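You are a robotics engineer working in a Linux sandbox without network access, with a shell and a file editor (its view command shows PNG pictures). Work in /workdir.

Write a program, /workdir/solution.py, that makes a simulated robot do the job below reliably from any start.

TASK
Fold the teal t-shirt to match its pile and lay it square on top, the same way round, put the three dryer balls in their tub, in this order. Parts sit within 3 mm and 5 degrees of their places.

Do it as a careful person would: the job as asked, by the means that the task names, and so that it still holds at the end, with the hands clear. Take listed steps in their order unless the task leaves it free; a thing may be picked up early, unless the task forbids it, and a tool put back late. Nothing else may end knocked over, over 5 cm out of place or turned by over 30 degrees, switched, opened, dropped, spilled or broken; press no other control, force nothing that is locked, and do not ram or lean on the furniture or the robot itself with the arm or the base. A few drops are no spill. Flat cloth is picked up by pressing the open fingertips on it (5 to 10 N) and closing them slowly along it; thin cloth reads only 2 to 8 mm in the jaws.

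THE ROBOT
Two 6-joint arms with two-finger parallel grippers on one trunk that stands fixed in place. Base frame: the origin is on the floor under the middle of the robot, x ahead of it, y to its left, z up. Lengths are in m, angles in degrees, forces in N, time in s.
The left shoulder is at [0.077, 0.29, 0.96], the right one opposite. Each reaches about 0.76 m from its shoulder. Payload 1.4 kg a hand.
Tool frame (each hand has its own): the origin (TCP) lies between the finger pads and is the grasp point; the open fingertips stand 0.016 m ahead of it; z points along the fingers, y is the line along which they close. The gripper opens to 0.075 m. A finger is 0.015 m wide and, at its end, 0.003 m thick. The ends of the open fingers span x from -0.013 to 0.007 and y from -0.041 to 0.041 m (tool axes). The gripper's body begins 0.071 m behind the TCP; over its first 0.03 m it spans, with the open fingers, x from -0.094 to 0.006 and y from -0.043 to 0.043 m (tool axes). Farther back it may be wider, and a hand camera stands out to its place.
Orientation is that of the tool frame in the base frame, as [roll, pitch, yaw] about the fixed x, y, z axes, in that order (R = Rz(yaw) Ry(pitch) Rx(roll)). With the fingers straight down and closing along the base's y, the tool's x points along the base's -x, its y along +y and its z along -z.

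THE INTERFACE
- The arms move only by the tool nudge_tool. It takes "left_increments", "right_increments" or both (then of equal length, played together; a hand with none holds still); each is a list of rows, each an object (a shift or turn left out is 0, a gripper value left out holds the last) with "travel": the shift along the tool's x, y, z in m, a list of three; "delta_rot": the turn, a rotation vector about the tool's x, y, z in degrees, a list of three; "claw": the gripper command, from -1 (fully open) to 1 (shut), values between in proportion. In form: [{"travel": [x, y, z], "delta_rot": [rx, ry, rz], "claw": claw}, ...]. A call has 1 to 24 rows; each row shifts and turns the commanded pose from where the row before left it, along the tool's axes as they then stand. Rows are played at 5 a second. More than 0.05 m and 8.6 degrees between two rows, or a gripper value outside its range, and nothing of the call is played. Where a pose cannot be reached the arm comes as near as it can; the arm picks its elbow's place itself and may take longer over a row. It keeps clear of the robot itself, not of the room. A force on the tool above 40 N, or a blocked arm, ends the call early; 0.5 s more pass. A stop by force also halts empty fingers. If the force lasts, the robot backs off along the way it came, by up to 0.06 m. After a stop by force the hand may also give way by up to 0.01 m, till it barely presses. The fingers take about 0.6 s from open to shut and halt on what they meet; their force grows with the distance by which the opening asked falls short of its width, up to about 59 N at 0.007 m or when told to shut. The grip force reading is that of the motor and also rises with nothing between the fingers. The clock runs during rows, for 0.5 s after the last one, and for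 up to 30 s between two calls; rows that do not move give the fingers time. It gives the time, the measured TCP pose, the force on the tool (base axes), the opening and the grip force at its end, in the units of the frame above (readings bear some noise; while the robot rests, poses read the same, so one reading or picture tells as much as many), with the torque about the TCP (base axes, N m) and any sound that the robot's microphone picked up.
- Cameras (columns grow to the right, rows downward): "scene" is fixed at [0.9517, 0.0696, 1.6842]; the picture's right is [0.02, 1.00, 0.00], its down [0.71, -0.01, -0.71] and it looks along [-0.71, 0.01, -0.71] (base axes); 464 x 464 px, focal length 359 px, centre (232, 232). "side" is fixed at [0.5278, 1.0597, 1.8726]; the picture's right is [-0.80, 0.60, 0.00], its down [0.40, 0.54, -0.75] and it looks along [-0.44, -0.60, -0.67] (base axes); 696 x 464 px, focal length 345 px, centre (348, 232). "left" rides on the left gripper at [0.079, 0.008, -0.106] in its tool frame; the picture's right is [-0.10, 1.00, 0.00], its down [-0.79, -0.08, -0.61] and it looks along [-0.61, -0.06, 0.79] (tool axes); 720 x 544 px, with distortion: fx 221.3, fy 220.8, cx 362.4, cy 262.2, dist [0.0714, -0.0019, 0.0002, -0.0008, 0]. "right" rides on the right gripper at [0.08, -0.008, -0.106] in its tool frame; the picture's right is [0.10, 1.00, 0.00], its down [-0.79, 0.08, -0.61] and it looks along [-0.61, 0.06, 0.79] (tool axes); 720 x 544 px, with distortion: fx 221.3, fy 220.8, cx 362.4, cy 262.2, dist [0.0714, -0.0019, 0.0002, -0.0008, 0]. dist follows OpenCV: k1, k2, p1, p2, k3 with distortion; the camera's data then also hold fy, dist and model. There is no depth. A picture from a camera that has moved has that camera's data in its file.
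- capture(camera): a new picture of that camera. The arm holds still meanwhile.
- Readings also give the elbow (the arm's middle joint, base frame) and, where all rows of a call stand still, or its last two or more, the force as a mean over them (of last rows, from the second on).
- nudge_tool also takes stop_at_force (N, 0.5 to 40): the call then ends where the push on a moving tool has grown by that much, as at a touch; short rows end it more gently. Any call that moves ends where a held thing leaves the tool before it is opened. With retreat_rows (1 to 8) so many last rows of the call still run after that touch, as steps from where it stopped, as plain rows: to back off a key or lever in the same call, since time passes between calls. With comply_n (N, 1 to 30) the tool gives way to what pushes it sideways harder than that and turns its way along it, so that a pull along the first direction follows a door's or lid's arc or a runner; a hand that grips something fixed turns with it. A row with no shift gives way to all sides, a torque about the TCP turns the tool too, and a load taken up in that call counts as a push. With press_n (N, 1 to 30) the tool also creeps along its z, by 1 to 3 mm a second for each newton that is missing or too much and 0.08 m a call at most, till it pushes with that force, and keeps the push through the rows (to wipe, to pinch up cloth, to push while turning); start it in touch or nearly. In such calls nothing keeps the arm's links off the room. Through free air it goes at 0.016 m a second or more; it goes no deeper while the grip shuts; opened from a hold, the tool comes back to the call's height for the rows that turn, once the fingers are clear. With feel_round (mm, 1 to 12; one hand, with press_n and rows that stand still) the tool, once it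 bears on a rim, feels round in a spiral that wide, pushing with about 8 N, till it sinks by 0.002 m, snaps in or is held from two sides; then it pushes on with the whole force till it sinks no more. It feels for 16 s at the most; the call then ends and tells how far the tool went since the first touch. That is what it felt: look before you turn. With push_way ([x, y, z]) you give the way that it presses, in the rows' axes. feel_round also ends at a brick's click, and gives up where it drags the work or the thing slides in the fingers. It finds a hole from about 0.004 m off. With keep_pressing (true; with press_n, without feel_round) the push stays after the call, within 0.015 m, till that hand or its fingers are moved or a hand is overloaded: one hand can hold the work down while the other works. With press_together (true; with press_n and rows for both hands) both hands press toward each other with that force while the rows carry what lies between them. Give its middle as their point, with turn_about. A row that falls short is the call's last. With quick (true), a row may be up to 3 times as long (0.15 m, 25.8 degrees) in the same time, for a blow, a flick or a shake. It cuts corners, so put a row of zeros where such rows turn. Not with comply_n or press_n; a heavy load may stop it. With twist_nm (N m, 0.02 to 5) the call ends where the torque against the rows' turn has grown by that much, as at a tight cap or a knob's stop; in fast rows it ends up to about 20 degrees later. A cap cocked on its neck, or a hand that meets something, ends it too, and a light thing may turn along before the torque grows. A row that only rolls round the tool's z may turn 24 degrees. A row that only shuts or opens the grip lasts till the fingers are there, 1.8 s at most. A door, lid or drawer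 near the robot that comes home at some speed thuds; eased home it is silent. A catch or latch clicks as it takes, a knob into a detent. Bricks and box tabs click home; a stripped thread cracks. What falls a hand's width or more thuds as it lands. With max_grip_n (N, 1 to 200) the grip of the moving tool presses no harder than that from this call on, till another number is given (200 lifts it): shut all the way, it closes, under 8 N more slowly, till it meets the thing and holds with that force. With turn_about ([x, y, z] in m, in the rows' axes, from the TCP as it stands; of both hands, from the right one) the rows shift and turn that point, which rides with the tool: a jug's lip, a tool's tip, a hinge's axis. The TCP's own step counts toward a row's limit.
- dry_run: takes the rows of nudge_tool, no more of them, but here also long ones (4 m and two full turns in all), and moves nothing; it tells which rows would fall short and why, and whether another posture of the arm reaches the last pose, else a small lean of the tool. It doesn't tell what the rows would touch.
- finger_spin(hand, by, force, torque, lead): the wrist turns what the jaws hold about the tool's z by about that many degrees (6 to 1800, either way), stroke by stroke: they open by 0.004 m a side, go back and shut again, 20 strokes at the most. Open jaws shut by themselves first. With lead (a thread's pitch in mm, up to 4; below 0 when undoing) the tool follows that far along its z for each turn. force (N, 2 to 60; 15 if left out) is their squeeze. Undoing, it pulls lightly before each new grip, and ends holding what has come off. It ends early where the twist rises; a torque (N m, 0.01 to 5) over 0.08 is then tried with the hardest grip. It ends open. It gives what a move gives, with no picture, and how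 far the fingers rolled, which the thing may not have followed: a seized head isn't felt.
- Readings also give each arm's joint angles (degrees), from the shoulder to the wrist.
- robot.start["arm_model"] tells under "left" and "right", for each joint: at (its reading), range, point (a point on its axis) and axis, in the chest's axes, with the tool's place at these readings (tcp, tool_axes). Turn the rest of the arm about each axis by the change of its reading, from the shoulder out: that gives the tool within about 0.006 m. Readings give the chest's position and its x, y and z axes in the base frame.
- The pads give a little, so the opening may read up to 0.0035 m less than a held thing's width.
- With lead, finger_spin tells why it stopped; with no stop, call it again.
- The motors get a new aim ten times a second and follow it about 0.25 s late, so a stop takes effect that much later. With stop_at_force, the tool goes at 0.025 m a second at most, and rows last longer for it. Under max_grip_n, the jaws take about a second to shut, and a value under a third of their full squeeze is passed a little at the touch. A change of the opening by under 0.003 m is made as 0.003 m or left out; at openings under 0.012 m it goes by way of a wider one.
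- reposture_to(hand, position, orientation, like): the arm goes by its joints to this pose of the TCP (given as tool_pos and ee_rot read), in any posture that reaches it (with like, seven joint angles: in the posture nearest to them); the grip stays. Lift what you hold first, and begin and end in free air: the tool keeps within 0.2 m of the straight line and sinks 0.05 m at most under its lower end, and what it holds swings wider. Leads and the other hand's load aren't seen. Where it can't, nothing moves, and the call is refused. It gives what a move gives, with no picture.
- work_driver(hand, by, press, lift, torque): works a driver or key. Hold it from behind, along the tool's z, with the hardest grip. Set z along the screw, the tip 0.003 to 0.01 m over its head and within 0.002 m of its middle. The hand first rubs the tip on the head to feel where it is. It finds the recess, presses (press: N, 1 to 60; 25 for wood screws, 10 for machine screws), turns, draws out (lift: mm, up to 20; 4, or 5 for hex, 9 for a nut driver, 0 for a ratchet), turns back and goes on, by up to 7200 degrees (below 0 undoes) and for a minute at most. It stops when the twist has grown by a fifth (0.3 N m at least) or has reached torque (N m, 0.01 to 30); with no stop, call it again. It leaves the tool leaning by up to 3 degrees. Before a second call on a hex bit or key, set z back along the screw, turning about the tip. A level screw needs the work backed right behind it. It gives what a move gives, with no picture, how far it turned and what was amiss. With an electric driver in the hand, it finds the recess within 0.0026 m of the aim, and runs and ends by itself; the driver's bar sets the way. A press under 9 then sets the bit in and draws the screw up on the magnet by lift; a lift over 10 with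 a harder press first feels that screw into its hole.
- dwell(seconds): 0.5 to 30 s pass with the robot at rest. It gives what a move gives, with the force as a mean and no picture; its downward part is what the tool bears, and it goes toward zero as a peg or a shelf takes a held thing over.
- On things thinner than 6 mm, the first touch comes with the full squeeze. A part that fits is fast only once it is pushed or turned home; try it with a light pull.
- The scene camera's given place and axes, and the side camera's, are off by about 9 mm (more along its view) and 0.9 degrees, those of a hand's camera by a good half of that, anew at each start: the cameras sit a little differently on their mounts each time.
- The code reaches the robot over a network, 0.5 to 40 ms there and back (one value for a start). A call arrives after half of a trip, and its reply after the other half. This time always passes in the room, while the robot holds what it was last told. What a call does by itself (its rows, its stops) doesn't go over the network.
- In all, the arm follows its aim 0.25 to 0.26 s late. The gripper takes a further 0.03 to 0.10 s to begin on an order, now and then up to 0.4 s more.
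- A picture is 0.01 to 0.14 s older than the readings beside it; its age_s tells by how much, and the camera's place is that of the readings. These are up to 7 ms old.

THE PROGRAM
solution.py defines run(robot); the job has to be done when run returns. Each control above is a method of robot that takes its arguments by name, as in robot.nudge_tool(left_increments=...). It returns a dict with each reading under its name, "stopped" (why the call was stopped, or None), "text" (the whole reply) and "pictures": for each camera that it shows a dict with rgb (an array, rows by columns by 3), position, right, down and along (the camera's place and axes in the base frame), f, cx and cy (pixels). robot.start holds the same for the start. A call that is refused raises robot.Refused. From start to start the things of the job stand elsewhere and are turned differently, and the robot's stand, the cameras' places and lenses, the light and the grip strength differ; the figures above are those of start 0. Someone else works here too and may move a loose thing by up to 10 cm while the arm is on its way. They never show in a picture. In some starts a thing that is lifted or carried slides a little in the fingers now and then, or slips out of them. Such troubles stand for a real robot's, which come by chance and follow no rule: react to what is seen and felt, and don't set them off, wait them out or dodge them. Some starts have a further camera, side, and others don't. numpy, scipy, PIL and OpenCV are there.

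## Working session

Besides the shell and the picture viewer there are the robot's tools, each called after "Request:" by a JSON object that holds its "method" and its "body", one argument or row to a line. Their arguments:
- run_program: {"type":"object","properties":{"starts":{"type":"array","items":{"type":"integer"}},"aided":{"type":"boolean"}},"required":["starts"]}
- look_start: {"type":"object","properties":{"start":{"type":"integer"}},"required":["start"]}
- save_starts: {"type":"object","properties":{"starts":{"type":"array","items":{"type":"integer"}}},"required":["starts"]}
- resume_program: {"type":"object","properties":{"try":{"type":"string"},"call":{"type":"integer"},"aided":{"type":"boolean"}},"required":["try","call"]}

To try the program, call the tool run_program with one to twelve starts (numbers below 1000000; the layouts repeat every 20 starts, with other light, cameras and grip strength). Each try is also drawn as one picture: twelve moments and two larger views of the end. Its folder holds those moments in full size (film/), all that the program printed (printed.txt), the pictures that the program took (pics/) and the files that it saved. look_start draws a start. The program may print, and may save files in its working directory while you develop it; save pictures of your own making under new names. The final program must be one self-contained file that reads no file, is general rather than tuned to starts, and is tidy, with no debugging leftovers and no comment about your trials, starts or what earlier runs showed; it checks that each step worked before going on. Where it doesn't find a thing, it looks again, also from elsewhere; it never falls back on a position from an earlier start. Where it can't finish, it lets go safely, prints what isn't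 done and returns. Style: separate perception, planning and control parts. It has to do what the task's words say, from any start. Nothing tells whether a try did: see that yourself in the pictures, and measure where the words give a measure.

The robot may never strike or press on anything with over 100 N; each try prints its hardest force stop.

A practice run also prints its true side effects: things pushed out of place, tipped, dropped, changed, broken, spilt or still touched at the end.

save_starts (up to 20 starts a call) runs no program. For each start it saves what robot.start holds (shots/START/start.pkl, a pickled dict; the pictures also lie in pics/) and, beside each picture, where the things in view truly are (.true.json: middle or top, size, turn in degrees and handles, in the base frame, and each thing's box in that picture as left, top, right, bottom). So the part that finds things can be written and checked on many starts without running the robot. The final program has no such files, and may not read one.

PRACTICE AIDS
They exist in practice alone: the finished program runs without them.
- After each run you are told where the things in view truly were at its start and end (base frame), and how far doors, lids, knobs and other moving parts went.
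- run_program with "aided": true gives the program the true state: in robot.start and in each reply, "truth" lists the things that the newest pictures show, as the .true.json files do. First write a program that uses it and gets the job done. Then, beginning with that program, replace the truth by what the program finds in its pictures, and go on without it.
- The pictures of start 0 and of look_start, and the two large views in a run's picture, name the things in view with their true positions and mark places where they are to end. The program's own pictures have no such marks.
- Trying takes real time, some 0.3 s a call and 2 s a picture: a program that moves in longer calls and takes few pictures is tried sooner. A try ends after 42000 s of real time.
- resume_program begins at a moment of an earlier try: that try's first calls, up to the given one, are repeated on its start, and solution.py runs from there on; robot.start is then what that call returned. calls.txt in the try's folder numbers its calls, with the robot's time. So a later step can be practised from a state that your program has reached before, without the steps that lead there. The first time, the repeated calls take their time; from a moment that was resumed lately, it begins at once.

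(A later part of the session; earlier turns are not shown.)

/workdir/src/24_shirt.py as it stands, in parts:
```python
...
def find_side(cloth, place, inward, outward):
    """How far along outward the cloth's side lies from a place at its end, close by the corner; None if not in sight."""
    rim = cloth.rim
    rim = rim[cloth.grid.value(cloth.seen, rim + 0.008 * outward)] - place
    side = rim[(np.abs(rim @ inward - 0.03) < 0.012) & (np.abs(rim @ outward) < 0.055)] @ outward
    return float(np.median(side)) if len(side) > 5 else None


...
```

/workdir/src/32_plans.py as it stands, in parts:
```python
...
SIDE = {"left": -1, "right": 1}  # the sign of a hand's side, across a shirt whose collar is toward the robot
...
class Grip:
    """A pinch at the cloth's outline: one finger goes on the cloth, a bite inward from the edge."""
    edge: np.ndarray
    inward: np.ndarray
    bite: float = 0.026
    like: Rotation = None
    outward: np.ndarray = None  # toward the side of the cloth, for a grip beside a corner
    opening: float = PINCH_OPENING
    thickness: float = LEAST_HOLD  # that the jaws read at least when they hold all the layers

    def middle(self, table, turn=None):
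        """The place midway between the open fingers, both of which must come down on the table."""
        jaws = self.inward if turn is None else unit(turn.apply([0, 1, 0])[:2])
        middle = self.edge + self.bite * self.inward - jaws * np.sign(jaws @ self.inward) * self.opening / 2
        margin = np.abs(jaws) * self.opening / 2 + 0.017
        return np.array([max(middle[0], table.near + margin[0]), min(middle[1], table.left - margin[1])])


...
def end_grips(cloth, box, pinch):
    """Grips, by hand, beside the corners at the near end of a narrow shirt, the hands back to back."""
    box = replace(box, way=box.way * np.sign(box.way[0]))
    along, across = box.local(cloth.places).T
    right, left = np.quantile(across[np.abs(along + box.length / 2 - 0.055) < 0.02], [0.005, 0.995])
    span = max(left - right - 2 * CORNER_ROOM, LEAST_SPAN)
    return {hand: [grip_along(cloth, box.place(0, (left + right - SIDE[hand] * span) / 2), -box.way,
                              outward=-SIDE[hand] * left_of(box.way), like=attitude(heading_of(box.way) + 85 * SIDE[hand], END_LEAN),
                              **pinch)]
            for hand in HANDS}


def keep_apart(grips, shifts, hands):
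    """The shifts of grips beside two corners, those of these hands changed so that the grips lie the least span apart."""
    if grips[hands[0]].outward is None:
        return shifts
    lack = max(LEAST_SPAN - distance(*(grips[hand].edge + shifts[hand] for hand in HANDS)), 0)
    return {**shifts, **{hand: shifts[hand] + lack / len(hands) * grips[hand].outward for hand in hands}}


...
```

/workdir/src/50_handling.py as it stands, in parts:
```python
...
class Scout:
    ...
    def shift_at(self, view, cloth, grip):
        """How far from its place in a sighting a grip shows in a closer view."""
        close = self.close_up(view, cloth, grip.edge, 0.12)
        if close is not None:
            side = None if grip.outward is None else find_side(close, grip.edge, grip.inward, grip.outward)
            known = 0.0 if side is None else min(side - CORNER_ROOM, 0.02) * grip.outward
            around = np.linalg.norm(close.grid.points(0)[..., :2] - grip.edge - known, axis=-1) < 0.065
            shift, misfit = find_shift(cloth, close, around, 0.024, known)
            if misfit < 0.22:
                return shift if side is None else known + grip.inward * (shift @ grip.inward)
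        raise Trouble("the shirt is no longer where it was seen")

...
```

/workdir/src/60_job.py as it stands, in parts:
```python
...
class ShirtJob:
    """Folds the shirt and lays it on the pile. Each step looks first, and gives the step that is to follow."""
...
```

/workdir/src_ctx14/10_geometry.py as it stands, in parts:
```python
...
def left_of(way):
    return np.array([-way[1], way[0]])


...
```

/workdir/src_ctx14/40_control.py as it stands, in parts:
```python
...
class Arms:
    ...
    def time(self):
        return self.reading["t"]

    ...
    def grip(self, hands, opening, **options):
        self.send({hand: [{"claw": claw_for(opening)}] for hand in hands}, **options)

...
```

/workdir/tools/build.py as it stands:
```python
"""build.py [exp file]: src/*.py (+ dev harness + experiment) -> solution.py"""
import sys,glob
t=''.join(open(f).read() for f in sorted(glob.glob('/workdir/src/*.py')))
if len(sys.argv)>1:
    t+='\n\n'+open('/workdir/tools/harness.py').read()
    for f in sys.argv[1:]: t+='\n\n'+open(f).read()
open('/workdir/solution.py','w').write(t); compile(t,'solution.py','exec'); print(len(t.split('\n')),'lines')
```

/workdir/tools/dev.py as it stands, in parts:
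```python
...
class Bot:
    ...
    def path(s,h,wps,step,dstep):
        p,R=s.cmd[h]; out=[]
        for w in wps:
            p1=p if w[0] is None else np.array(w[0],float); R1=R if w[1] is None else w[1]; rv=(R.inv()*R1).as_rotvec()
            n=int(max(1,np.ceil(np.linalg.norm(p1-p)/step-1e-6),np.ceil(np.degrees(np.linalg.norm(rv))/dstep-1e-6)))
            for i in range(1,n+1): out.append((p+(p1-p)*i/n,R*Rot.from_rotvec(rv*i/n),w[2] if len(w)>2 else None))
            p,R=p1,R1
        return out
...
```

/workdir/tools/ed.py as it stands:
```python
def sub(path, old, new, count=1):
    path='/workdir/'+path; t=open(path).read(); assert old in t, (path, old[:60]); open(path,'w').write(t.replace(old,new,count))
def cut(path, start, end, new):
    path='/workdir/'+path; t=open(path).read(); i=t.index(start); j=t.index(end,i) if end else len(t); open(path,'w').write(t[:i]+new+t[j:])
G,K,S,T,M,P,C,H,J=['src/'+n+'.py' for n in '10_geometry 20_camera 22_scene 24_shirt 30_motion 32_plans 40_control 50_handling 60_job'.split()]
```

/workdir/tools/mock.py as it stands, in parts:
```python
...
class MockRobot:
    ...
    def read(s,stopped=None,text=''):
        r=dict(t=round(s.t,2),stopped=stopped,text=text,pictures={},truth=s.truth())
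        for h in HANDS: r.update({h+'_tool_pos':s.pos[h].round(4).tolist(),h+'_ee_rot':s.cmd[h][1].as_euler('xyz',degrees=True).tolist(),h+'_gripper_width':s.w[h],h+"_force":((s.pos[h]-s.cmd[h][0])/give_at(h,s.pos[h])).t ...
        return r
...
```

```bash
cd /workdir; cat src/10_geometry.py src/30_motion.py src/40_control.py
```

```text
"""Fold the teal t-shirt, lay it on its pile, then put the three dryer balls in their tub."""
from contextlib import suppress
from dataclasses import dataclass, replace

import cv2
import numpy as np
from scipy import ndimage
from scipy.optimize import least_squares
from scipy.spatial.transform import Rotation, Slerp

HANDS = ("left", "right")
OTHER = {"left": "right", "right": "left"}
AHEAD = np.array([1.0, 0.0])


class Trouble(Exception):
    """A step did not come off."""


class OutOfReach(Trouble):
    """A hand cannot get at what it is to take."""


# ======================================================================================
# Geometry
# ======================================================================================

def unit(vector):
    vector = np.asarray(vector, float)
    return vector / max(np.linalg.norm(vector), 1e-9)


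def distance(a, b):
    return float(np.linalg.norm(np.subtract(a, b)))


def heading_of(vector):
    return float(np.degrees(np.arctan2(vector[1], vector[0])))


def way_of(heading):
    return np.array([np.cos(np.radians(heading)), np.sin(np.radians(heading))])


def left_of(way):
    return np.array([-way[1], way[0]])


def wrap(angle, period=360.0):
    return (angle + period / 2) % period - period / 2


def at(place, height):
    return np.array([place[0], place[1], height], float)


def attitude(heading=0.0, lean=0.0, roll=0.0):
    """Fingers down, leant out toward the heading, then rolled. Unrolled jaws close across the heading."""
    angles = np.stack(np.broadcast_arrays(heading, np.negative(lean), roll), -1)
    return Rotation.from_euler("ZYZ", angles, degrees=True) * Rotation.from_euler("y", 180, degrees=True)


# ======================================================================================
# Planning: what the arms can reach, and the rows that take them there
# ======================================================================================

SHOULDER = {"left": np.array([0.06, 0.3, 0.96]), "right": np.array([0.06, -0.3, 0.96])}
UPPER_ARM, FOREARM, WRIST_LINK = 0.264, 0.252, 0.074
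WRIST_IN_TOOL = np.array([-0.0434, 0.0, -0.1666])
CHEST_FRONT, CHEST_TOP = 0.125, 0.97
ROW_TIME = 0.2
# Spheres (x, y, z, radius in the tool frame) that enclose the camera, the gripper's body and the wrist.
HAND_SPHERES = np.array([[0.079, 0, -0.110, 0.026], [-0.066, 0.02, -0.092, 0.030], [-0.066, -0.02, -0.092, 0.030],
                         [-0.020, 0.02, -0.092, 0.030], [-0.020, -0.02, -0.092, 0.030],
                         [-0.043, 0, -0.160, 0.042], [-0.043, 0, -0.230, 0.042]])


def bearing(hand, place):
    place = np.asarray(place)
    return np.degrees(np.arctan2(place[..., 1] - SHOULDER[hand][1], place[..., 0] - SHOULDER[hand][0]))


def reach_margin(hand, places, axes):
    """Room, in about degrees, that the joints have left at these tool poses; below 0 out of reach."""
    wrist = places + axes @ WRIST_IN_TOOL - SHOULDER[hand]
    radius = np.hypot(wrist[..., 0], wrist[..., 1])
    out = np.stack([wrist[..., 0] / radius, wrist[..., 1] / radius, np.zeros_like(radius)], -1)
    side = np.cross([0, 0, 1.0], out)
    fingers = axes[..., 2]
    swing = np.arcsin(np.clip((fingers * side).sum(-1), -1, 1))
    pitch = np.arctan2((fingers * out).sum(-1), fingers[..., 2]) % (2 * np.pi)
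    forward = radius - 0.02 - WRIST_LINK * np.sin(pitch)
    upward = wrist[..., 2] - WRIST_LINK * np.cos(pitch)
    span = np.hypot(forward, upward)
    elbow = np.arccos(np.clip((span ** 2 - UPPER_ARM ** 2 - FOREARM ** 2) / (2 * UPPER_ARM * FOREARM), -1, 1))
    shoulder = np.arctan2(forward, upward) - np.arctan2(FOREARM * np.sin(elbow), UPPER_ARM + FOREARM * np.cos(elbow))
    link = out * np.sin(pitch)[..., None] + np.array([0, 0, 1.0]) * np.cos(pitch)[..., None]
    unrolled = np.cross(side, link)
    roll = np.arctan2((axes[..., 0] * np.cross(fingers, unrolled)).sum(-1), (axes[..., 0] * unrolled).sum(-1))
    joints = np.degrees([1.53 - abs(pitch - shoulder - elbow - 0.24), 1.53 - abs(swing), 2.05 - abs(roll),
                         shoulder + 1.5, 2.05 - shoulder, 2.75 - elbow])
    return np.minimum(joints.min(0) - 1.0, (UPPER_ARM + FOREARM - 0.006 - span) * 500)


def hand_spheres(places, axes):
    """Centres of the hand's spheres, shaped (..., sphere, 3)."""
    return np.asarray(places)[..., None, :] + np.swapaxes(axes @ HAND_SPHERES[:, :3].T, -1, -2)


def hand_body(place, turn):
    """The hand as an obstacle: spheres (x, y, z, radius)."""
    return list(np.column_stack([hand_spheres(place, turn.as_matrix()), HAND_SPHERES[:, 3]]))


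def gap_between_hands(poses):
    """The least gap between the two hands at each of their poses (places, attitudes)."""
    left, right = (hand_spheres(places, turns.as_matrix()) for places, turns in (poses[hand] for hand in HANDS))
    apart = np.linalg.norm(left[..., :, None, :] - right[..., None, :, :], axis=-1)
    return (apart - HAND_SPHERES[:, 3, None] - HAND_SPHERES[:, 3]).min((-1, -2))


def room_for(places, axes, floor, obstacles):
    """The least gap between the hand's body and the floor, the robot's chest or the obstacles (spheres)."""
    centres, radii = hand_spheres(places, axes), HAND_SPHERES[:, 3]
    gaps = [centres[..., 2] - floor + 0.005, np.maximum(centres[..., 0] - CHEST_FRONT, centres[..., 2] - CHEST_TOP)]
    gaps += [np.linalg.norm(centres - sphere[:3], axis=-1) - sphere[3] for sphere in obstacles]
    return (np.min(gaps, axis=0) - radii).min(-1)


def lean_into_reach(hand, places, wishes):
    """The wished attitudes along a path, each leant out from the shoulder by as little as its reach needs."""
    leans = np.arange(0.0, 131.0, 2.0)
    pivots = -np.stack([-np.sin(np.radians(bearing(hand, places))), np.cos(np.radians(bearing(hand, places))),
                        np.zeros(len(places))], -1)
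    turns = Rotation.from_rotvec((pivots[:, None] * leans[:, None]).reshape(-1, 3), degrees=True).as_matrix()
    axes = turns.reshape(len(places), -1, 3, 3) @ wishes.as_matrix()[:, None]
    reachable = reach_margin(hand, places[:, None], axes) > 1.0
    if not reachable.any(1).all():
        raise Trouble(f"the {hand} hand cannot reach {places[~reachable.any(1)][0].round(2)}")
    return Rotation.from_rotvec(pivots * leans[reachable.argmax(1), None], degrees=True) * wishes


def plan_rows(starts, paths, speeds):
    """Poses, one a row, along paths that the hands go together.

    starts: hand -> (place, attitude, wished attitude); paths: hand -> [(place, wished attitude)];
    speeds: m/s for each leg."""
    shares = np.linspace(0, 1, 13)[1:]
    quick = max(speeds) > 0.24
    steps = np.repeat(speeds, len(shares)) * ROW_TIME
    tracks, durations = {}, np.full(len(steps), 1e-4)
    for hand, path in paths.items():
        place, turn, wish = starts[hand]
        corners = np.array([place] + [point for point, _ in path])
        stations = (np.arange(len(path))[:, None] + shares).ravel()
        places = np.column_stack([np.interp(stations, range(len(corners)), column) for column in corners.T])
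        wishes = Slerp(range(len(corners)), Rotation.concatenate([wish] + [w for _, w in path]))(stations)
        turns = Rotation.concatenate([turn, lean_into_reach(hand, places, wishes)])
        places = np.vstack([place, places])
        turned = np.degrees((turns[:-1].inv() * turns[1:]).magnitude())
        durations = np.max([durations, np.linalg.norm(np.diff(places, axis=0), axis=1) / steps,
                            turned / (20.0 if quick else 8.2)], axis=0)
        tracks[hand] = places, turns
    legs = durations.reshape(len(speeds), -1)
    clock = np.r_[0, np.cumsum(legs * (np.ceil(legs.sum(1) - 0.02).clip(1) / legs.sum(1))[:, None])]
    ticks = np.minimum(np.arange(1, round(clock[-1]) + 1), clock[-1])
    return {hand: (np.column_stack([np.interp(ticks, clock, column) for column in places.T]), Slerp(clock, turns)(ticks))
            for hand, (places, turns) in tracks.items()}, quick


def rows_through(start, places, turns):
    """The steps, in the tool's own axes, from the pose start through these poses."""
    before = Rotation.concatenate([start[1], turns])[:-1].inv()
    travels = before.apply(np.diff(np.vstack([start[0], places]), axis=0))
    return [{"travel": travel.tolist(), "delta_rot": turn.tolist()}
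            for travel, turn in zip(travels, (before * turns).as_rotvec(degrees=True))]


def fingertip_offset(axes):
    """From the TCP to the middle of the fingertips' lowest edge."""
    lowest = -0.003 - 0.009 * np.clip(axes[..., 2, 0] / 0.2, -1, 1)
    return axes[..., 0] * lowest[..., None] + axes[..., 2] * 0.016


ATTITUDES = attitude(*[grid.ravel() for grid in np.meshgrid(
    np.arange(-180, 180, 7.5), np.r_[0:46:3, 50:81:6], np.arange(-180, 180, 30.0))])


def rank_attitudes(hand, tip, floor, obstacles, jaws=None, like=None, tilt=1.0, most_lean=80.0, above=0.07):
    """Attitudes for working with the fingertips at tip, and a little above it: a few different ones, the best first.

    The hand stays clear of the floor and of the obstacles (spheres). Its jaws close about along the heading jaws
    and stand no more than tilt degrees off level; like is an attitude to stay near."""
    turns = ATTITUDES[np.abs(ATTITUDES.as_matrix()[:, 2, 1]) < np.sin(np.radians(tilt)) + 1e-6]
    axes = turns.as_matrix()
    places = tip - fingertip_offset(axes)
    margin = np.minimum(reach_margin(hand, places - [0, 0, 0.012], axes), reach_margin(hand, places + [0, 0, above], axes))
    clearance = room_for(places, axes, floor, obstacles)
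    lean, slant = np.degrees(np.arccos(np.clip(-axes[:, 2, 2], -1, 1))), np.degrees(np.arcsin(np.abs(axes[:, 2, 1]).clip(0, 1)))
    roll = wrap(np.degrees(np.arctan2(-axes[:, 1, 0], -axes[:, 0, 0])) - bearing(hand, tip))
    cost = (slant / 25) ** 2 + (roll / 110) ** 4 + 3 / (1 + margin.clip(0)) + 3 * (1 - clearance / 0.035).clip(0) ** 2
    cost += (lean / 25) ** 2 if like is None else (np.degrees((turns * like.inv()).magnitude()) / 15) ** 2
    if jaws is not None:
        cost += (wrap(np.degrees(np.arctan2(axes[:, 1, 1], axes[:, 0, 1])) - jaws, 180) / 25) ** 2
    cost[(margin < 1.5) | (clearance < 0.012) | (lean > most_lean + 0.5)] = np.inf
    ranked = []
    while np.isfinite(cost.min()) and len(ranked) < 8:
        ranked.append(turns[cost.argmin()])
        cost[np.degrees((turns * ranked[-1].inv()).magnitude()) < 12] = np.inf
    return ranked


# ======================================================================================
# Control: the arms and their fingers
# ======================================================================================

FULL_OPENING = 0.075
MOST_ROWS = 24


def claw_for(opening):
    return float(np.clip(1 - 2 * opening / FULL_OPENING, -1, 1))


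class Arms:
    """Moves the hands to places in the base frame, keeping track of the poses they were last told."""

    def __init__(self, robot):
        self.robot = robot
        self.reading = robot.start
        self.aim, self.wish = {}, {}
        self.settled = True
        self.aim_where_they_are(HANDS)

    @property
    def time(self):
        return self.reading["t"]

    def place(self, hand):
        return np.array(self.reading[f"{hand}_tool_pos"], float)

    def turn(self, hand):
        return Rotation.from_euler("xyz", self.reading[f"{hand}_ee_rot"], degrees=True)

    def tip(self, hand):
        return self.place(hand) + fingertip_offset(self.turn(hand).as_matrix())

    def heading(self, hand):
        return heading_of(self.turn(hand).apply([0, 1, 0])) - 90

    def opening(self, hand):
        return self.reading[f"{hand}_gripper_width"]

    def push(self, hand):
        """The upward force on a hand, its joints' friction included."""
        return self.reading[f"{hand}_force"][2]

    def lag(self, hand):
        """How far the hand stands off the place it was told."""
        return self.place(hand) - self.aim[hand][0]

    def aim_where_they_are(self, hands):
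        for hand in hands:
            self.aim[hand], self.wish[hand] = (self.place(hand), self.turn(hand)), self.turn(hand)

    def plan(self, paths, speed):
        """Poses, one a row, for paths of places or of (place, attitude); a place alone keeps the attitude."""
        full = {}
        for hand, path in paths.items():
            full[hand], wish = [], self.wish[hand]
            for point in path:
                place, wish = point if isinstance(point, tuple) else (point, wish)
                full[hand].append((np.array(place, float), wish))
        legs = len(next(iter(full.values())))
        poses, quick = plan_rows({hand: (*self.aim[hand], self.wish[hand]) for hand in paths}, full,
                                 np.broadcast_to(speed, legs))
        if gap_between_hands({**self.aim, **poses}).min() < min(0.003, gap_between_hands(self.aim) - 0.003):
            raise Trouble("the hands would meet")
        return poses, {hand: path[-1][1] for hand, path in full.items()}, quick

    def can_go(self, paths):
        try:
            poses, rows = self.plan(paths, 0.3)[0], {}
            for hand, (places, turns) in poses.items():
                some = np.unique(np.linspace(0, len(places) - 1, MOST_ROWS).round().astype(int))
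                rows[f"{hand}_increments"] = rows_through(self.aim[hand], places[some], turns[some])
            return "fall short" not in self.robot.dry_run(**rows)["text"]
        except (Trouble, self.robot.Refused):
            return False

    def move(self, paths, speed=0.5, opening=None, rest=0):
        poses, wishes, quick = self.plan(paths, speed)
        rows = {hand: rows_through(self.aim[hand], *poses[hand]) for hand in poses}
        count = len(next(iter(rows.values())))
        for hand in rows:
            if opening is not None:
                rows[hand][0]["claw"] = claw_for(opening)
            rows[hand] += [{"travel": [0.0, 0.0, 0.0]}] * rest
        for first in range(0, count + rest, MOST_ROWS):
            self.send({hand: rows[hand][first:first + MOST_ROWS] for hand in rows}, **({"quick": True} if quick else {}))
            last = min(first + MOST_ROWS, count) - 1
            for hand, (places, turns) in poses.items():
                self.aim[hand] = places[last], turns[last]
        self.wish.update(wishes)

    def rise(self, hands, height):
        """Lift hands straight up; if the planner finds no way, as far as they will go."""
        try:
            self.move({hand: [self.aim[hand][0] + (0, 0, min(0.03, height / 2)), self.aim[hand][0] + (0, 0, height)]
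                       for hand in hands}, (0.15, 0.45))
        except Trouble:
            for hand in hands:
                back = 0.15 * unit(SHOULDER[hand] - self.place(hand)) * (1, 1, 0)
                with suppress(Trouble):
                    self.send({hand: [{"travel": self.aim[hand][1].inv().apply((back + (0, 0, 1)) * height / 5).tolist()}] * 5})
                self.aim_where_they_are([hand])

    def swing_to(self, hand, place, turn, opening):
        """Take an empty hand to a pose in free air; by its joints if it cannot go straight."""
        try:
            self.move({hand: [(place, turn)]}, 0.7, opening)
        except Trouble:
            self.call(self.robot.reposture_to, [hand], hand=hand, position=[float(value) for value in place],
                      orientation=turn.as_euler("xyz", degrees=True).tolist(), like=self.robot.start[f"{hand}_joint angles"])
            self.aim[hand], self.wish[hand] = (np.array(place, float), turn), turn
            self.grip([hand], opening)

    def grip(self, hands, opening, **options):
        self.send({hand: [{"claw": claw_for(opening)}] for hand in hands}, **options)

    def settle(self):
        if not self.settled:
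            self.reading, self.settled = self.robot.dwell(seconds=0.5), True

    def send(self, rows, **options):
        self.call(self.robot.nudge_tool, rows, **{f"{hand}_increments": rows[hand] for hand in rows}, **options)

    def call(self, control, hands, **arguments):
        try:
            self.reading, self.settled = control(**arguments), False
        except self.robot.Refused as refusal:
            raise Trouble(f"a move was refused: {refusal}") from refusal
        if self.reading["stopped"] or "out of reach" in self.reading["text"]:
            self.aim_where_they_are(hands)
            raise Trouble(self.reading["stopped"] or "a hand fell short of its aim")
```

```bash
cd /workdir; cat > exp/v8.py <<'EOF'
MINUTES=235
CUTS=dict(open_up=215,fetch=220,balls=222)
FORCED=(126,129,132,135)
_check=ShirtJob.check_stack
def check_stack(s):
    r=_check(s)
    if s.arms.robot.number in FORCED and not getattr(s,'forced',0) and r is None and (time.time()-s.arms.robot.t0)<170*60 and not os.path.exists('../forced_%d'%(s.arms.robot.number%2)):
        s.forced=1; s.done=False; print('forced fetch')
        return s.fetch
    return r
ShirtJob.check_stack=check_stack
EOF
sed -i "s/ and not os.path.exists('..\/forced_%d'%(s.arms.robot.number%2))//" exp/v8.py; cat exp/v8.py
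(STATE=flat OMP_NUM_THREADS=1 timeout 500 python tools/mockrun.py v8,c2,loose 6 2>&1 | tail -5 &  STATE=packet OMP_NUM_THREADS=1 timeout 500 python tools/mockrun.py v8,c2,loose 7 2>&1 | tail -5; wait); cat tools/mockrun.py
```

```text
MINUTES=235
CUTS=dict(open_up=215,fetch=220,balls=222)
FORCED=(126,129,132,135)
_check=ShirtJob.check_stack
def check_stack(s):
    r=_check(s)
    if s.arms.robot.number in FORCED and not getattr(s,'forced',0) and r is None and (time.time()-s.arms.robot.t0)<170*60:
        s.forced=1; s.done=False; print('forced fetch')
        return s.fetch
    return r
ShirtJob.check_stack=check_stack
              ^^^^^^^^^^^
  File "src", line 1582, in take_end
failed
min 0
7 real 4 sim 16 awake 0 []
TypeError: grip_along() got multiple values for argument 'outward'

failed
min 0
6 real 11 sim 55 awake 20 []
"mockrun.py exp|final N [N..]: run on the mock, film in view/m<N>.png"
import sys,os
exec(open('/workdir/tools/offline.py').read()); exec(open('/workdir/tools/mock.py').read()); exec(open('/workdir/tools/harness.py').read())
find_tilt=lambda v,g,d:Rotation.identity()
for _f in sys.argv[1].split(','):
    if _f!='final': exec(compile(open(f'/workdir/exp/{_f}.py').read(),_f,'exec'))
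if os.environ.get('STATE','heap')!='heap':
    _ou=ShirtJob.open_up; ShirtJob.open_up=lambda s:s.measure if s.starts==1 else None
if os.environ.get('STATE')=='packet': ShirtJob.open_up=lambda s:s.stack if s.starts==1 else None; BallJob.run=lambda s:0
if os.environ.get('STATE')=='hem':
    def open_up(s):
        s.lay=Lay(np.array([0.66,0.245]),0.39,-AHEAD); return s.spread_out if s.starts==1 else None
    ShirtJob.open_up=open_up
_draw=Handler.draw
def draw(s,place,way,length): _draw(s,place,way,length); r.cloth.x[:,:2]+=way*length*0.9
Handler.draw=draw
for n in map(int,sys.argv[2:]):
    d=f'/tmp/mock/m_start{n}'; os.makedirs(d,exist_ok=True); os.chdir(d); t=time.time()
    r=MockRobot(n,os.environ.get('STATE','heap'),[float(x) for x in os.environ.get('SLIPS','').split()])
    moves=[]; _m=Arms.move
    def rec(s,paths,*a,**k): moves.append(({h:[(np.array(q[0]).tolist(),q[1].as_quat().tolist()) if isinstance(q,tuple) else q.tolist() for q in p] for h,p in paths.items()},a,k,sys._getframe(2).f_code.co_name)); return _m(s,paths,*a,**k)
    Arms.move=rec; run(r); Arms.move=_m; r.snap('end'); pickle.dump(moves,open('moves.pkl','wb'))
    print(n,'real %.0f sim %.0f awake %.0f'%(time.time()-t,r.t,r.awake),r.warn)
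    if os.path.exists('notes.txt'): os.system("grep -A14 -E 'Traceback' notes.txt; grep PRINT notes.txt")
    mont([f for f,_ in r.film],6,f'/workdir/view/m{n}.png',0.45,[l for _,l in r.film])
```

```bash
cd /workdir; sed -n 272,330p src/50_handling.py
```

```text
                paces.insert(0, 0.2)
            if arms.can_go(paths):
                self.pressing = False
                arms.move(paths, paces)
                if not all(self.holds(hand) for hand in self.holding):
                    raise Trouble("the shirt has slipped out of a hand")
                return stations
        raise Trouble("the hands cannot carry the shirt that way")

    def let_go(self, hands=HANDS):
        """Open the holding hands and lift them clear; leaning fingers are first drawn back out of the cloth."""
        arms, hands = self.arms, [hand for hand in hands if hand in self.holding]
        self.holding, self.pressing = self.holding - set(hands), False
        if hands:
            with suppress(Trouble):
                arms.grip(hands, 0.03)
                if min(arms.turn(hand).apply([0, 0, -1])[2] for hand in hands) < np.cos(np.radians(20)):
                    arms.move({hand: [arms.aim[hand][0] + arms.turn(hand).apply([0, 0, -0.04])] for hand in hands}, 0.2)
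            arms.rise(hands, 0.13)

    def put_down(self):
        """Lower whatever the hands still hold onto the free part of the table, and let go."""
        arms, table, self.scout.shirt = self.arms, self.scout.table, None
        with suppress(Trouble):
            for hand in [hand for hand in self.holding if not self.holds(hand)]:
                self.holding.remove(hand)
                self.scout.go(hand, *PARKING[hand])
            tips = {hand: arms.tip(hand) for hand in self.holding}
            middle = np.mean(list(tips.values()) or [at(table.board, 0)], axis=0)
            if middle[2] > table.height + 0.12:
                spot = np.array([table.near + 0.17, table.right + (0.28 if "left" in tips else 0.19)])
                highs = table.height + np.array([0.55, 0.45, 0.35]) if middle[1] < table.right + 0.12 else [middle[2]]
                self.carry(([{hand: place + tip - middle for hand, tip in tips.items()}
                             for place in (at(middle, high), at(spot, high), at(spot, table.height + 0.09))] for high in highs),
                           0.3, self.headings())
        self.let_go()

    def trail_out(self):
        """Hang the shirt from the left hand and draw it out along the table, which leaves its lowest tip at the far end."""
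        table, start = self.scout.table, self.arms.tip("left")
        first, last = np.array([table.near + 0.12, table.right + 0.02]), np.array([table.near + 0.19, table.left - 0.06])
        path = [at((start[:2] + first) / 2, table.height + 0.45), at(first, table.height + 0.6),
                at(last - (0, 0.04), table.height + 0.06), at(last, table.height + 0.02)]
        self.carry([[{"left": place} for place in path]], (0.45, 0.45, 0.3, 0.15), self.headings())

    def draw_taut(self, middle, way, span, widest, step, headings, lean=0.0, skew=0.0):
        """Draw the hands apart, about a middle and square to a way, until the cloth between them is taut; gives their span."""
        while span < widest:
            span += step
            self.carry([[pair_places(middle[:2], span, way, middle[2], skew)]], 0.1, headings, lean)
            if span - self.span() > 0.014:
                return self.span()
        return span

    def take_end(self, cloth, box, pinch):
        """Lift the near end of a narrow shirt a little, taut between the hands; gives their hold."""
        grips, way = end_grips(cloth, box, pinch), box.way * np.sign(box.way[0])
        held, tips = self.pinch(grips, cloth), {hand: self.arms.tip(hand)[:2] for hand in HANDS}
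        crept = {hand: (held[hand] - grips[hand][0].edge) @ left_of(way) * left_of(way) for hand in HANDS}
```

```bash
cd /workdir; python - <<'EOF'
exec(open('tools/ed.py').read())
sub(P,"    outward: np.ndarray = None  # toward the side of the cloth, for a grip beside a corner","    sideward: np.ndarray = None  # toward the side of the cloth, for a grip beside a corner")
sub(P,"outward=-SIDE[hand] * left_of(box.way), like=","sideward=-SIDE[hand] * left_of(box.way), like=")
sub(P,"if grips[hands[0]].outward is None","if grips[hands[0]].sideward is None")
sub(P,"* grips[hand].outward for hand","* grips[hand].sideward for hand")
sub(H,"side = None if grip.outward is None else find_side(close, grip.edge, grip.inward, grip.outward)","side = None if grip.sideward is None else find_side(close, grip.edge, grip.inward, grip.sideward)")
sub(H,"0.02) * grip.outward","0.02) * grip.sideward")
EOF
grep -n "\.outward" src/* tools/room2.py exp/c2.py
(STATE=flat OMP_NUM_THREADS=1 timeout 500 python tools/mockrun.py v8,c2,loose 6 2>&1 | tail -15 &  STATE=packet OMP_NUM_THREADS=1 timeout 500 python tools/mockrun.py v8,c2,loose 7 2>&1 | tail -15; wait)
```

```text
57 t=46 PRINT Not done: not all the balls are seen in their tub
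min 0
7 real 8 sim 46 awake 16 []
212 t=174 PRINT Done: the shirt lies on its pile and the balls are in their tub.
min 0
6 real 25 sim 174 awake 46 []
```

```bash
cd /workdir; cut -c1-220 /tmp/mock/m_start6/notes.txt | sed -n 1,90p; (OMP_NUM_THREADS=1 timeout 550 python tools/mockrun.py v8,c2,loose 126 2>&1 | tail -15 &  STATE=hem OMP_NUM_THREADS=1 timeout 550 python tools/mockrun.py v8,c2,loose 129 2>&1 | tail -15; wait)
```

```text
0 t=0 variant {}
15 t=10 [0.741, 0.222, 0.596, -0.07, [0.61, -0.149]] Box([0.4, -0.38] hd 0.7 L 0.229 W 0.202) 0.7813 Box([0.669, -0.154] hd 0.0 L 0.124 W 0.124) [{'name': 'folded teal t-shirt', 'centre': [np.float64(0.39975169673684463)
15 t=10 == open_up min 0 ([[690, 364, 742], [684, 8, 742], [327, -74, 742], [337, 458, 742], [224, 194, 742]], 0.75)
15 t=10 == measure min 0 ([[690, 364, 742], [684, 8, 742], [327, -74, 742], [337, 458, 742], [224, 194, 742]], 0.75)
22 t=13   spread Spread(ov 0.969 dbl 0 o [0.002, 0.478] hd 179 shr 0.99) print 0.0
22 t=13   first body Box([0.452, 0.189] hd 179.2 L 0.475 W 0.356) length 0.464
22 t=13 == fold_sides min 0 ([[690, 364, 742], [684, 8, 742], [327, -74, 742], [337, 458, 742], [224, 194, 742]], 0.75)
22 t=13   body Box([0.452, 0.189] hd 179.2 L 0.475 W 0.356) shoulders [0.232, 0.232] hems [0.175, 0.175]
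22 t=13   flank -1 0.175
22 t=13   flank 1 0.175
22 t=13   -- fold_sleeve [-1, 0.096]
26 t=15   closer [0.338, 0.452] [0.0, 2.0] slant -0.0 lean 0
28 t=18   pressed [('left', 8.0, [0.0, -0.0, 0.012], 0.741)]
29 t=20   shut [('left', 0.004)]
29 t=20   held {'left': [0.338, 0.448]} [(0.004, 0, 0)] ([[690, 364, 742], [684, 8, 742], [327, -74, 742], [338, 450, 742], [224, 194, 742]], 0.75)
31 t=23   carried [[[0.337, 0.4, 0.8]], [[0.336, 0.324, 0.848]], [[0.334, 0.199, 0.785]]] at [[0.334, 0.199, 0.785]] [0.004] ([[687, 365, 742], [684, 8, 742], [327, -74, 742], [334, 199, 785], [224, 194, 742]], 0.75)
33 t=24   fold edge 0.114
35 t=25   carried [[[0.334, 0.17, 0.781]], [[0.334, 0.162, 0.765]]] at [[0.334, 0.162, 0.765]] [0.004] ([[685, 270, 742], [684, 8, 742], [327, -74, 742], [334, 162, 765], [224, 194, 742]], 0.75)
37 t=27   let go ([[686, 273, 742], [684, 8, 742], [327, -74, 742], [339, 158, 742], [224, 194, 742]], 0.75)
43 t=30   body Box([0.452, 0.189] hd 179.2 L 0.475 W 0.356) shoulders [0.232, 0.105] hems [0.175, 0.119]
43 t=30   flank -1 0.119
43 t=30   flank 1 0.175
43 t=30   -- fold_whole_side [0.092, 0.07]
43 t=30   hem grip 1 [0.578, 0.014] up 0.097
49 t=34   closer [0.578, 0.014] [0.0, -2.0] slant -0.0 lean 30
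50 t=34   closer [0.328, -0.07] [0.0, -4.0] slant -0.0 lean 0
52 t=36   pressed [('left', 7.3, [-0.0, -0.0, 0.029], 0.741), ('right', 8.0, [-0.0, 0.0, 0.016], 0.741)]
53 t=39   shut [('left', 0.004), ('right', 0.004)]
53 t=39   held {'left': [0.559, 0.026], 'right': [0.328, -0.066]} [(0.004, 30, -7), (0.004, 0, 0)] ([[680, 270, 742], [672, -8, 742], [328, -70, 742], [343, 159, 742], [225, 194, 742]], 0.75)
55 t=42   carried [[[0.559, 0.058, 0.782], [0.329, -0.029, 0.799]], [[0.56, 0.11, 0.815], [0.33, 0.032, 0.849]], [[0.561, 0.197, 0.765], [0.331, 0.108, 0.869]]] at [[0.555, 0.194, 0.768], [0.337, 0.111, 0.866]] [0.004, 0
57 t=44   let go ([[679, 270, 742], [574, 97, 742], [331, 108, 869], [343, 159, 742], [232, 192, 742]], 0.75)
60 t=47   carried [[[0.332, 0.185, 0.822]], [[0.332, 0.248, 0.765]]] at [[0.332, 0.248, 0.765]] [0.004] ([[679, 270, 742], [574, 97, 742], [332, 248, 765], [343, 159, 742], [231, 192, 742]], 0.75)
63 t=50   let go ([[679, 270, 742], [574, 97, 742], [334, 245, 742], [343, 159, 742], [231, 192, 742]], 0.75)
70 t=55   body Box([0.454, 0.185] hd 179.2 L 0.475 W 0.356) shoulders [0.087, 0.109] hems [0.065, 0.113]
70 t=55   flank -1 0.112
70 t=55   flank 1 0.078
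70 t=55 == draw_clear min 0 ([[679, 270, 742], [574, 97, 742], [334, 245, 742], [343, 159, 742], [231, 192, 742]], 0.75)
70 t=55   body Box([0.454, 0.185] hd 179.2 L 0.475 W 0.356) shoulders [0.087, 0.109] hems [0.065, 0.113]
70 t=55   strip Box([0.455, 0.202] hd -177.8 L 0.459 W 0.190) match 0.90
70 t=55   box Box([0.455, 0.202] hd -177.8 L 0.459 W 0.190) match 0.90 length 0.454
73 t=58   pressed [('left', 6.9, [-0.0, 0.0, 0.024], 0.741)]
75 t=61   drawn [[0.564, 0.207], [0.999, 0.038], 0.034] [0.591, 0.209, 0.861] ([[679, 270, 742], [574, 97, 742], [334, 245, 742], [343, 159, 742], [231, 192, 742]], 0.75)
81 t=64   body Box([0.484, 0.187] hd 179.2 L 0.475 W 0.356) shoulders [0.088, 0.108] hems [0.065, 0.112]
81 t=64   strip Box([0.485, 0.204] hd -177.7 L 0.458 W 0.190) match 0.90
81 t=64   box Box([0.485, 0.204] hd -177.7 L 0.458 W 0.190) match 0.90 length 0.453
81 t=64 == fold_across min 0 ([[710, 271, 742], [605, 98, 742], [365, 246, 742], [373, 161, 742], [262, 193, 742]], 0.75)
81 t=64   body Box([0.484, 0.187] hd 179.2 L 0.475 W 0.356) shoulders [0.088, 0.108] hems [0.065, 0.112]
81 t=64   strip Box([0.485, 0.204] hd -177.7 L 0.458 W 0.190) match 0.90
81 t=64   box Box([0.485, 0.204] hd -177.7 L 0.458 W 0.190) match 0.90 length 0.453
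87 t=68   closer [0.264, 0.28] [-0.0, 4.0] slant -0.0 lean 24
88 t=68   closer [0.274, 0.11] [2.0, -6.0] slant 0.0 lean 24
90 t=71   pressed [('left', 8.0, [0.0, 0.0, 0.006], 0.741), ('right', 6.7, [-0.0, 0.0, 0.021], 0.741)]
91 t=73   shut [('left', 0.004), ('right', 0.004)]
91 t=73   held {'left': [0.271, 0.269], 'right': [0.278, 0.118]} [(0.004, 24, -82), (0.004, 24, -270)] ([[708, 270, 742], [602, 99, 742], [364, 246, 742], [378, 161, 742], [257, 191, 742]], 0.75)
93 t=74   carried [[[0.27, 0.288, 0.786], [0.281, 0.1, 0.786]]] at [[0.271, 0.275, 0.786], [0.28, 0.113, 0.786]] [0.004, 0.004] ([[698, 261, 742], [596, 91, 742], [364, 246, 742], [378, 161, 742], [279, 194, 792]], 0.75)
93 t=74   took {'middle': [0.275, 0.194], 'along': 0.211, 'span': 0.167, 'skew': -0.003} span 0.162
95 t=79   carried [[[0.187, 0.274, 0.891], [0.187, 0.107, 0.891]], [[0.23, 0.276, 0.826], [0.234, 0.109, 0.826]], [[0.609, 0.291, 0.771], [0.622, 0.124, 0.771]]] at [[0.609, 0.288, 0.771], [0.621, 0.127, 0.771]] [0.004, 
98 t=83   let go ([[545, 336, 742], [495, 87, 742], [444, 159, 742], [469, 251, 742], [634, 207, 743]], 0.75)
98 t=83 == stack min 0 ([[545, 336, 742], [495, 87, 742], [444, 159, 742], [469, 251, 742], [634, 207, 743]], 0.75)
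105 t=88   pile Box([0.4, -0.38] hd 0.7 L 0.229 W 0.202)
111 t=91   box Box([0.498, 0.221] hd 4.0 L 0.254 W 0.267) match 0.87 length 0.262
117 t=95   closer [0.37, 0.334] [5.0, 13.0] slant -0.0 lean 24
118 t=95   closer [0.396, 0.094] [8.0, -8.0] slant 0.0 lean 24
120 t=98   pressed [('left', 8.0, [-0.0, 0.0, 0.013], 0.741), ('right', 7.0, [0.0, 0.0, 0.025], 0.741)]
121 t=100   shut [('left', 0.004), ('right', 0.004)]
121 t=100   held {'left': [0.377, 0.327], 'right': [0.396, 0.096]} [(0.004, 24, -83), (0.004, 24, 90)] ([[529, 350, 742], [499, 87, 742], [439, 158, 742], [460, 249, 742], [632, 214, 742]], 0.75)
123 t=101   carried [[[0.379, 0.351, 0.786], [0.407, 0.082, 0.786]]] at [[0.38, 0.342, 0.786], [0.406, 0.091, 0.786]] [0.004, 0.004] ([[512, 351, 742], [498, 91, 742], [437, 155, 742], [453, 249, 742], [628, 218, 742]], 
123 t=101   took {'middle': [0.393, 0.217], 'along': -0.112, 'span': 0.257, 'skew': -0.009} span 0.252
125 t=104   carried [[[0.505, 0.353, 0.936], [0.523, 0.097, 0.936]], [[0.457, 0.35, 1.095], [0.474, 0.094, 1.095]]] at [[0.457, 0.347, 1.095], [0.474, 0.096, 1.095]] [0.004, 0.004] ([[452, 365, 925], [489, 84, 908], [446
128 t=112   carried [[[0.336, -0.253, 1.105], [0.347, -0.509, 1.105]], [[0.55, -0.25, 1.055], [0.56, -0.507, 1.055]], [[0.316, -0.253, 0.831], [0.327, -0.51, 0.831]]] at [[0.317, -0.256, 0.831], [0.326, -0.507, 0.831]] [
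130 t=113   carried [[[0.296, -0.253, 0.803], [0.307, -0.51, 0.803]]] at [[0.296, -0.256, 0.803], [0.306, -0.507, 0.803]] [0.004, 0.004] ([[413, -290, 783], [360, -462, 783], [370, -479, 783], [424, -321, 783], [447, -37
133 t=116   let go ([[407, -316, 783], [339, -411, 783], [368, -462, 783], [434, -344, 783], [447, -369, 795]], 0.75)
133 t=116 == check_stack min 0 ([[407, -316, 783], [339, -411, 783], [368, -462, 783], [434, -344, 783], [447, -369, 795]], 0.75)
140 t=121   overhangs [17.0, 8.0, -14.0, 10.0] [{'name': 'teal t-shirt', 'own_corners': [[0.407, -0.316, 0.783], [0.339, -0.411, 0.783], [0.368, -0.462, 0.783], [0.434, -0.344, 0.783]], 'neck': [0.447, -0.369, 0.795], 'c
140 t=121 == balls [{'name': 'teal t-shirt', 'own_corners': [[0.407, -0.316, 0.783], [0.339, -0.411, 0.783], [0.368, -0.462, 0.783], [0.434, -0.344, 0.783]], 'neck': [0.447, -0.369, 0.795], 'centre': [0.377, -0.392, 0.78
149 t=125   balls [[[0.47, -0.131, 0.774], [0.535, -0.19, 0.774], [0.55, -0.111, 0.774]], []] Box([0.669, -0.152] hd 0.0 L 0.124 W 0.124) [[0.55, -0.11, 0.773], [0.535, -0.19, 0.773], [0.47, -0.13, 0.773]]
155 t=131   shut [('right', 0.0485)]
170 t=142   balls [[[0.535, -0.19, 0.774], [0.55, -0.111, 0.774]], [[0.649, -0.176, 0.774]]] Box([0.669, -0.152] hd 0.0 L 0.124 W 0.124) [[0.55, -0.11, 0.773], [0.535, -0.19, 0.773], [0.6461371134020611, -0.1753113402061
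176 t=148   shut [('right', 0.0485)]
191 t=158   balls [[[0.55, -0.111, 0.774]], [[0.698, -0.128, 0.774], [0.649, -0.176, 0.774]]] Box([0.67, -0.151] hd 0.0 L 0.126 W 0.126) [[0.55, -0.11, 0.773], [0.6928597938144324, -0.12868865979381366, 0.776], [0.646137
197 t=164   shut [('right', 0.0485)]
212 t=174   balls [[], [[0.649, -0.174, 0.774], [0.648, -0.127, 0.774], [0.696, -0.128, 0.774]]] Box([0.67, -0.151] hd 0.0 L 0.126 W 0.126) [[0.6460752577319576, -0.12662680412371063, 0.776], [0.6928597938144324, -0.1286
212 t=174 missing True
212 t=174   let go ([[407, -316, 783], [339, -411, 783], [368, -462, 783], [434, -344, 783], [447, -369, 795]], 0.75)
212 t=174 PRINT Done: the shirt lies on its pile and the balls are in their tub.
142 t=120 PRINT starting over: the shirt does not come open
215 t=174 PRINT Not done: the shirt does not lie neatly on its pile
min 0
129 real 27 sim 174 awake 50 []
191 t=171 PRINT starting over: the shirt does not come open
354 t=318 PRINT starting over: the shirt does not come open
517 t=464 PRINT starting over: the shirt does not come open
642 t=575 PRINT starting over: the shirt would come to lie front up
943 t=842 PRINT forced fetch
962 t=861 PRINT starting over: the shirt had to be fetched back
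1162 t=1046 PRINT starting over: the shirt does not come open
1299 t=1159 PRINT Not done: the shirt does not lie neatly on its pile
min 3
126 real 186 sim 1159 awake 581 []
```

```bash
cd /workdir; python tools/build.py exp/v8.py exp/c2.py; python -c "import ast;ast.parse(open('solution.py').read())"; wc -l solution.py; cp -r src src_ctx15
```

```text
2126 lines
2125 solution.py
```

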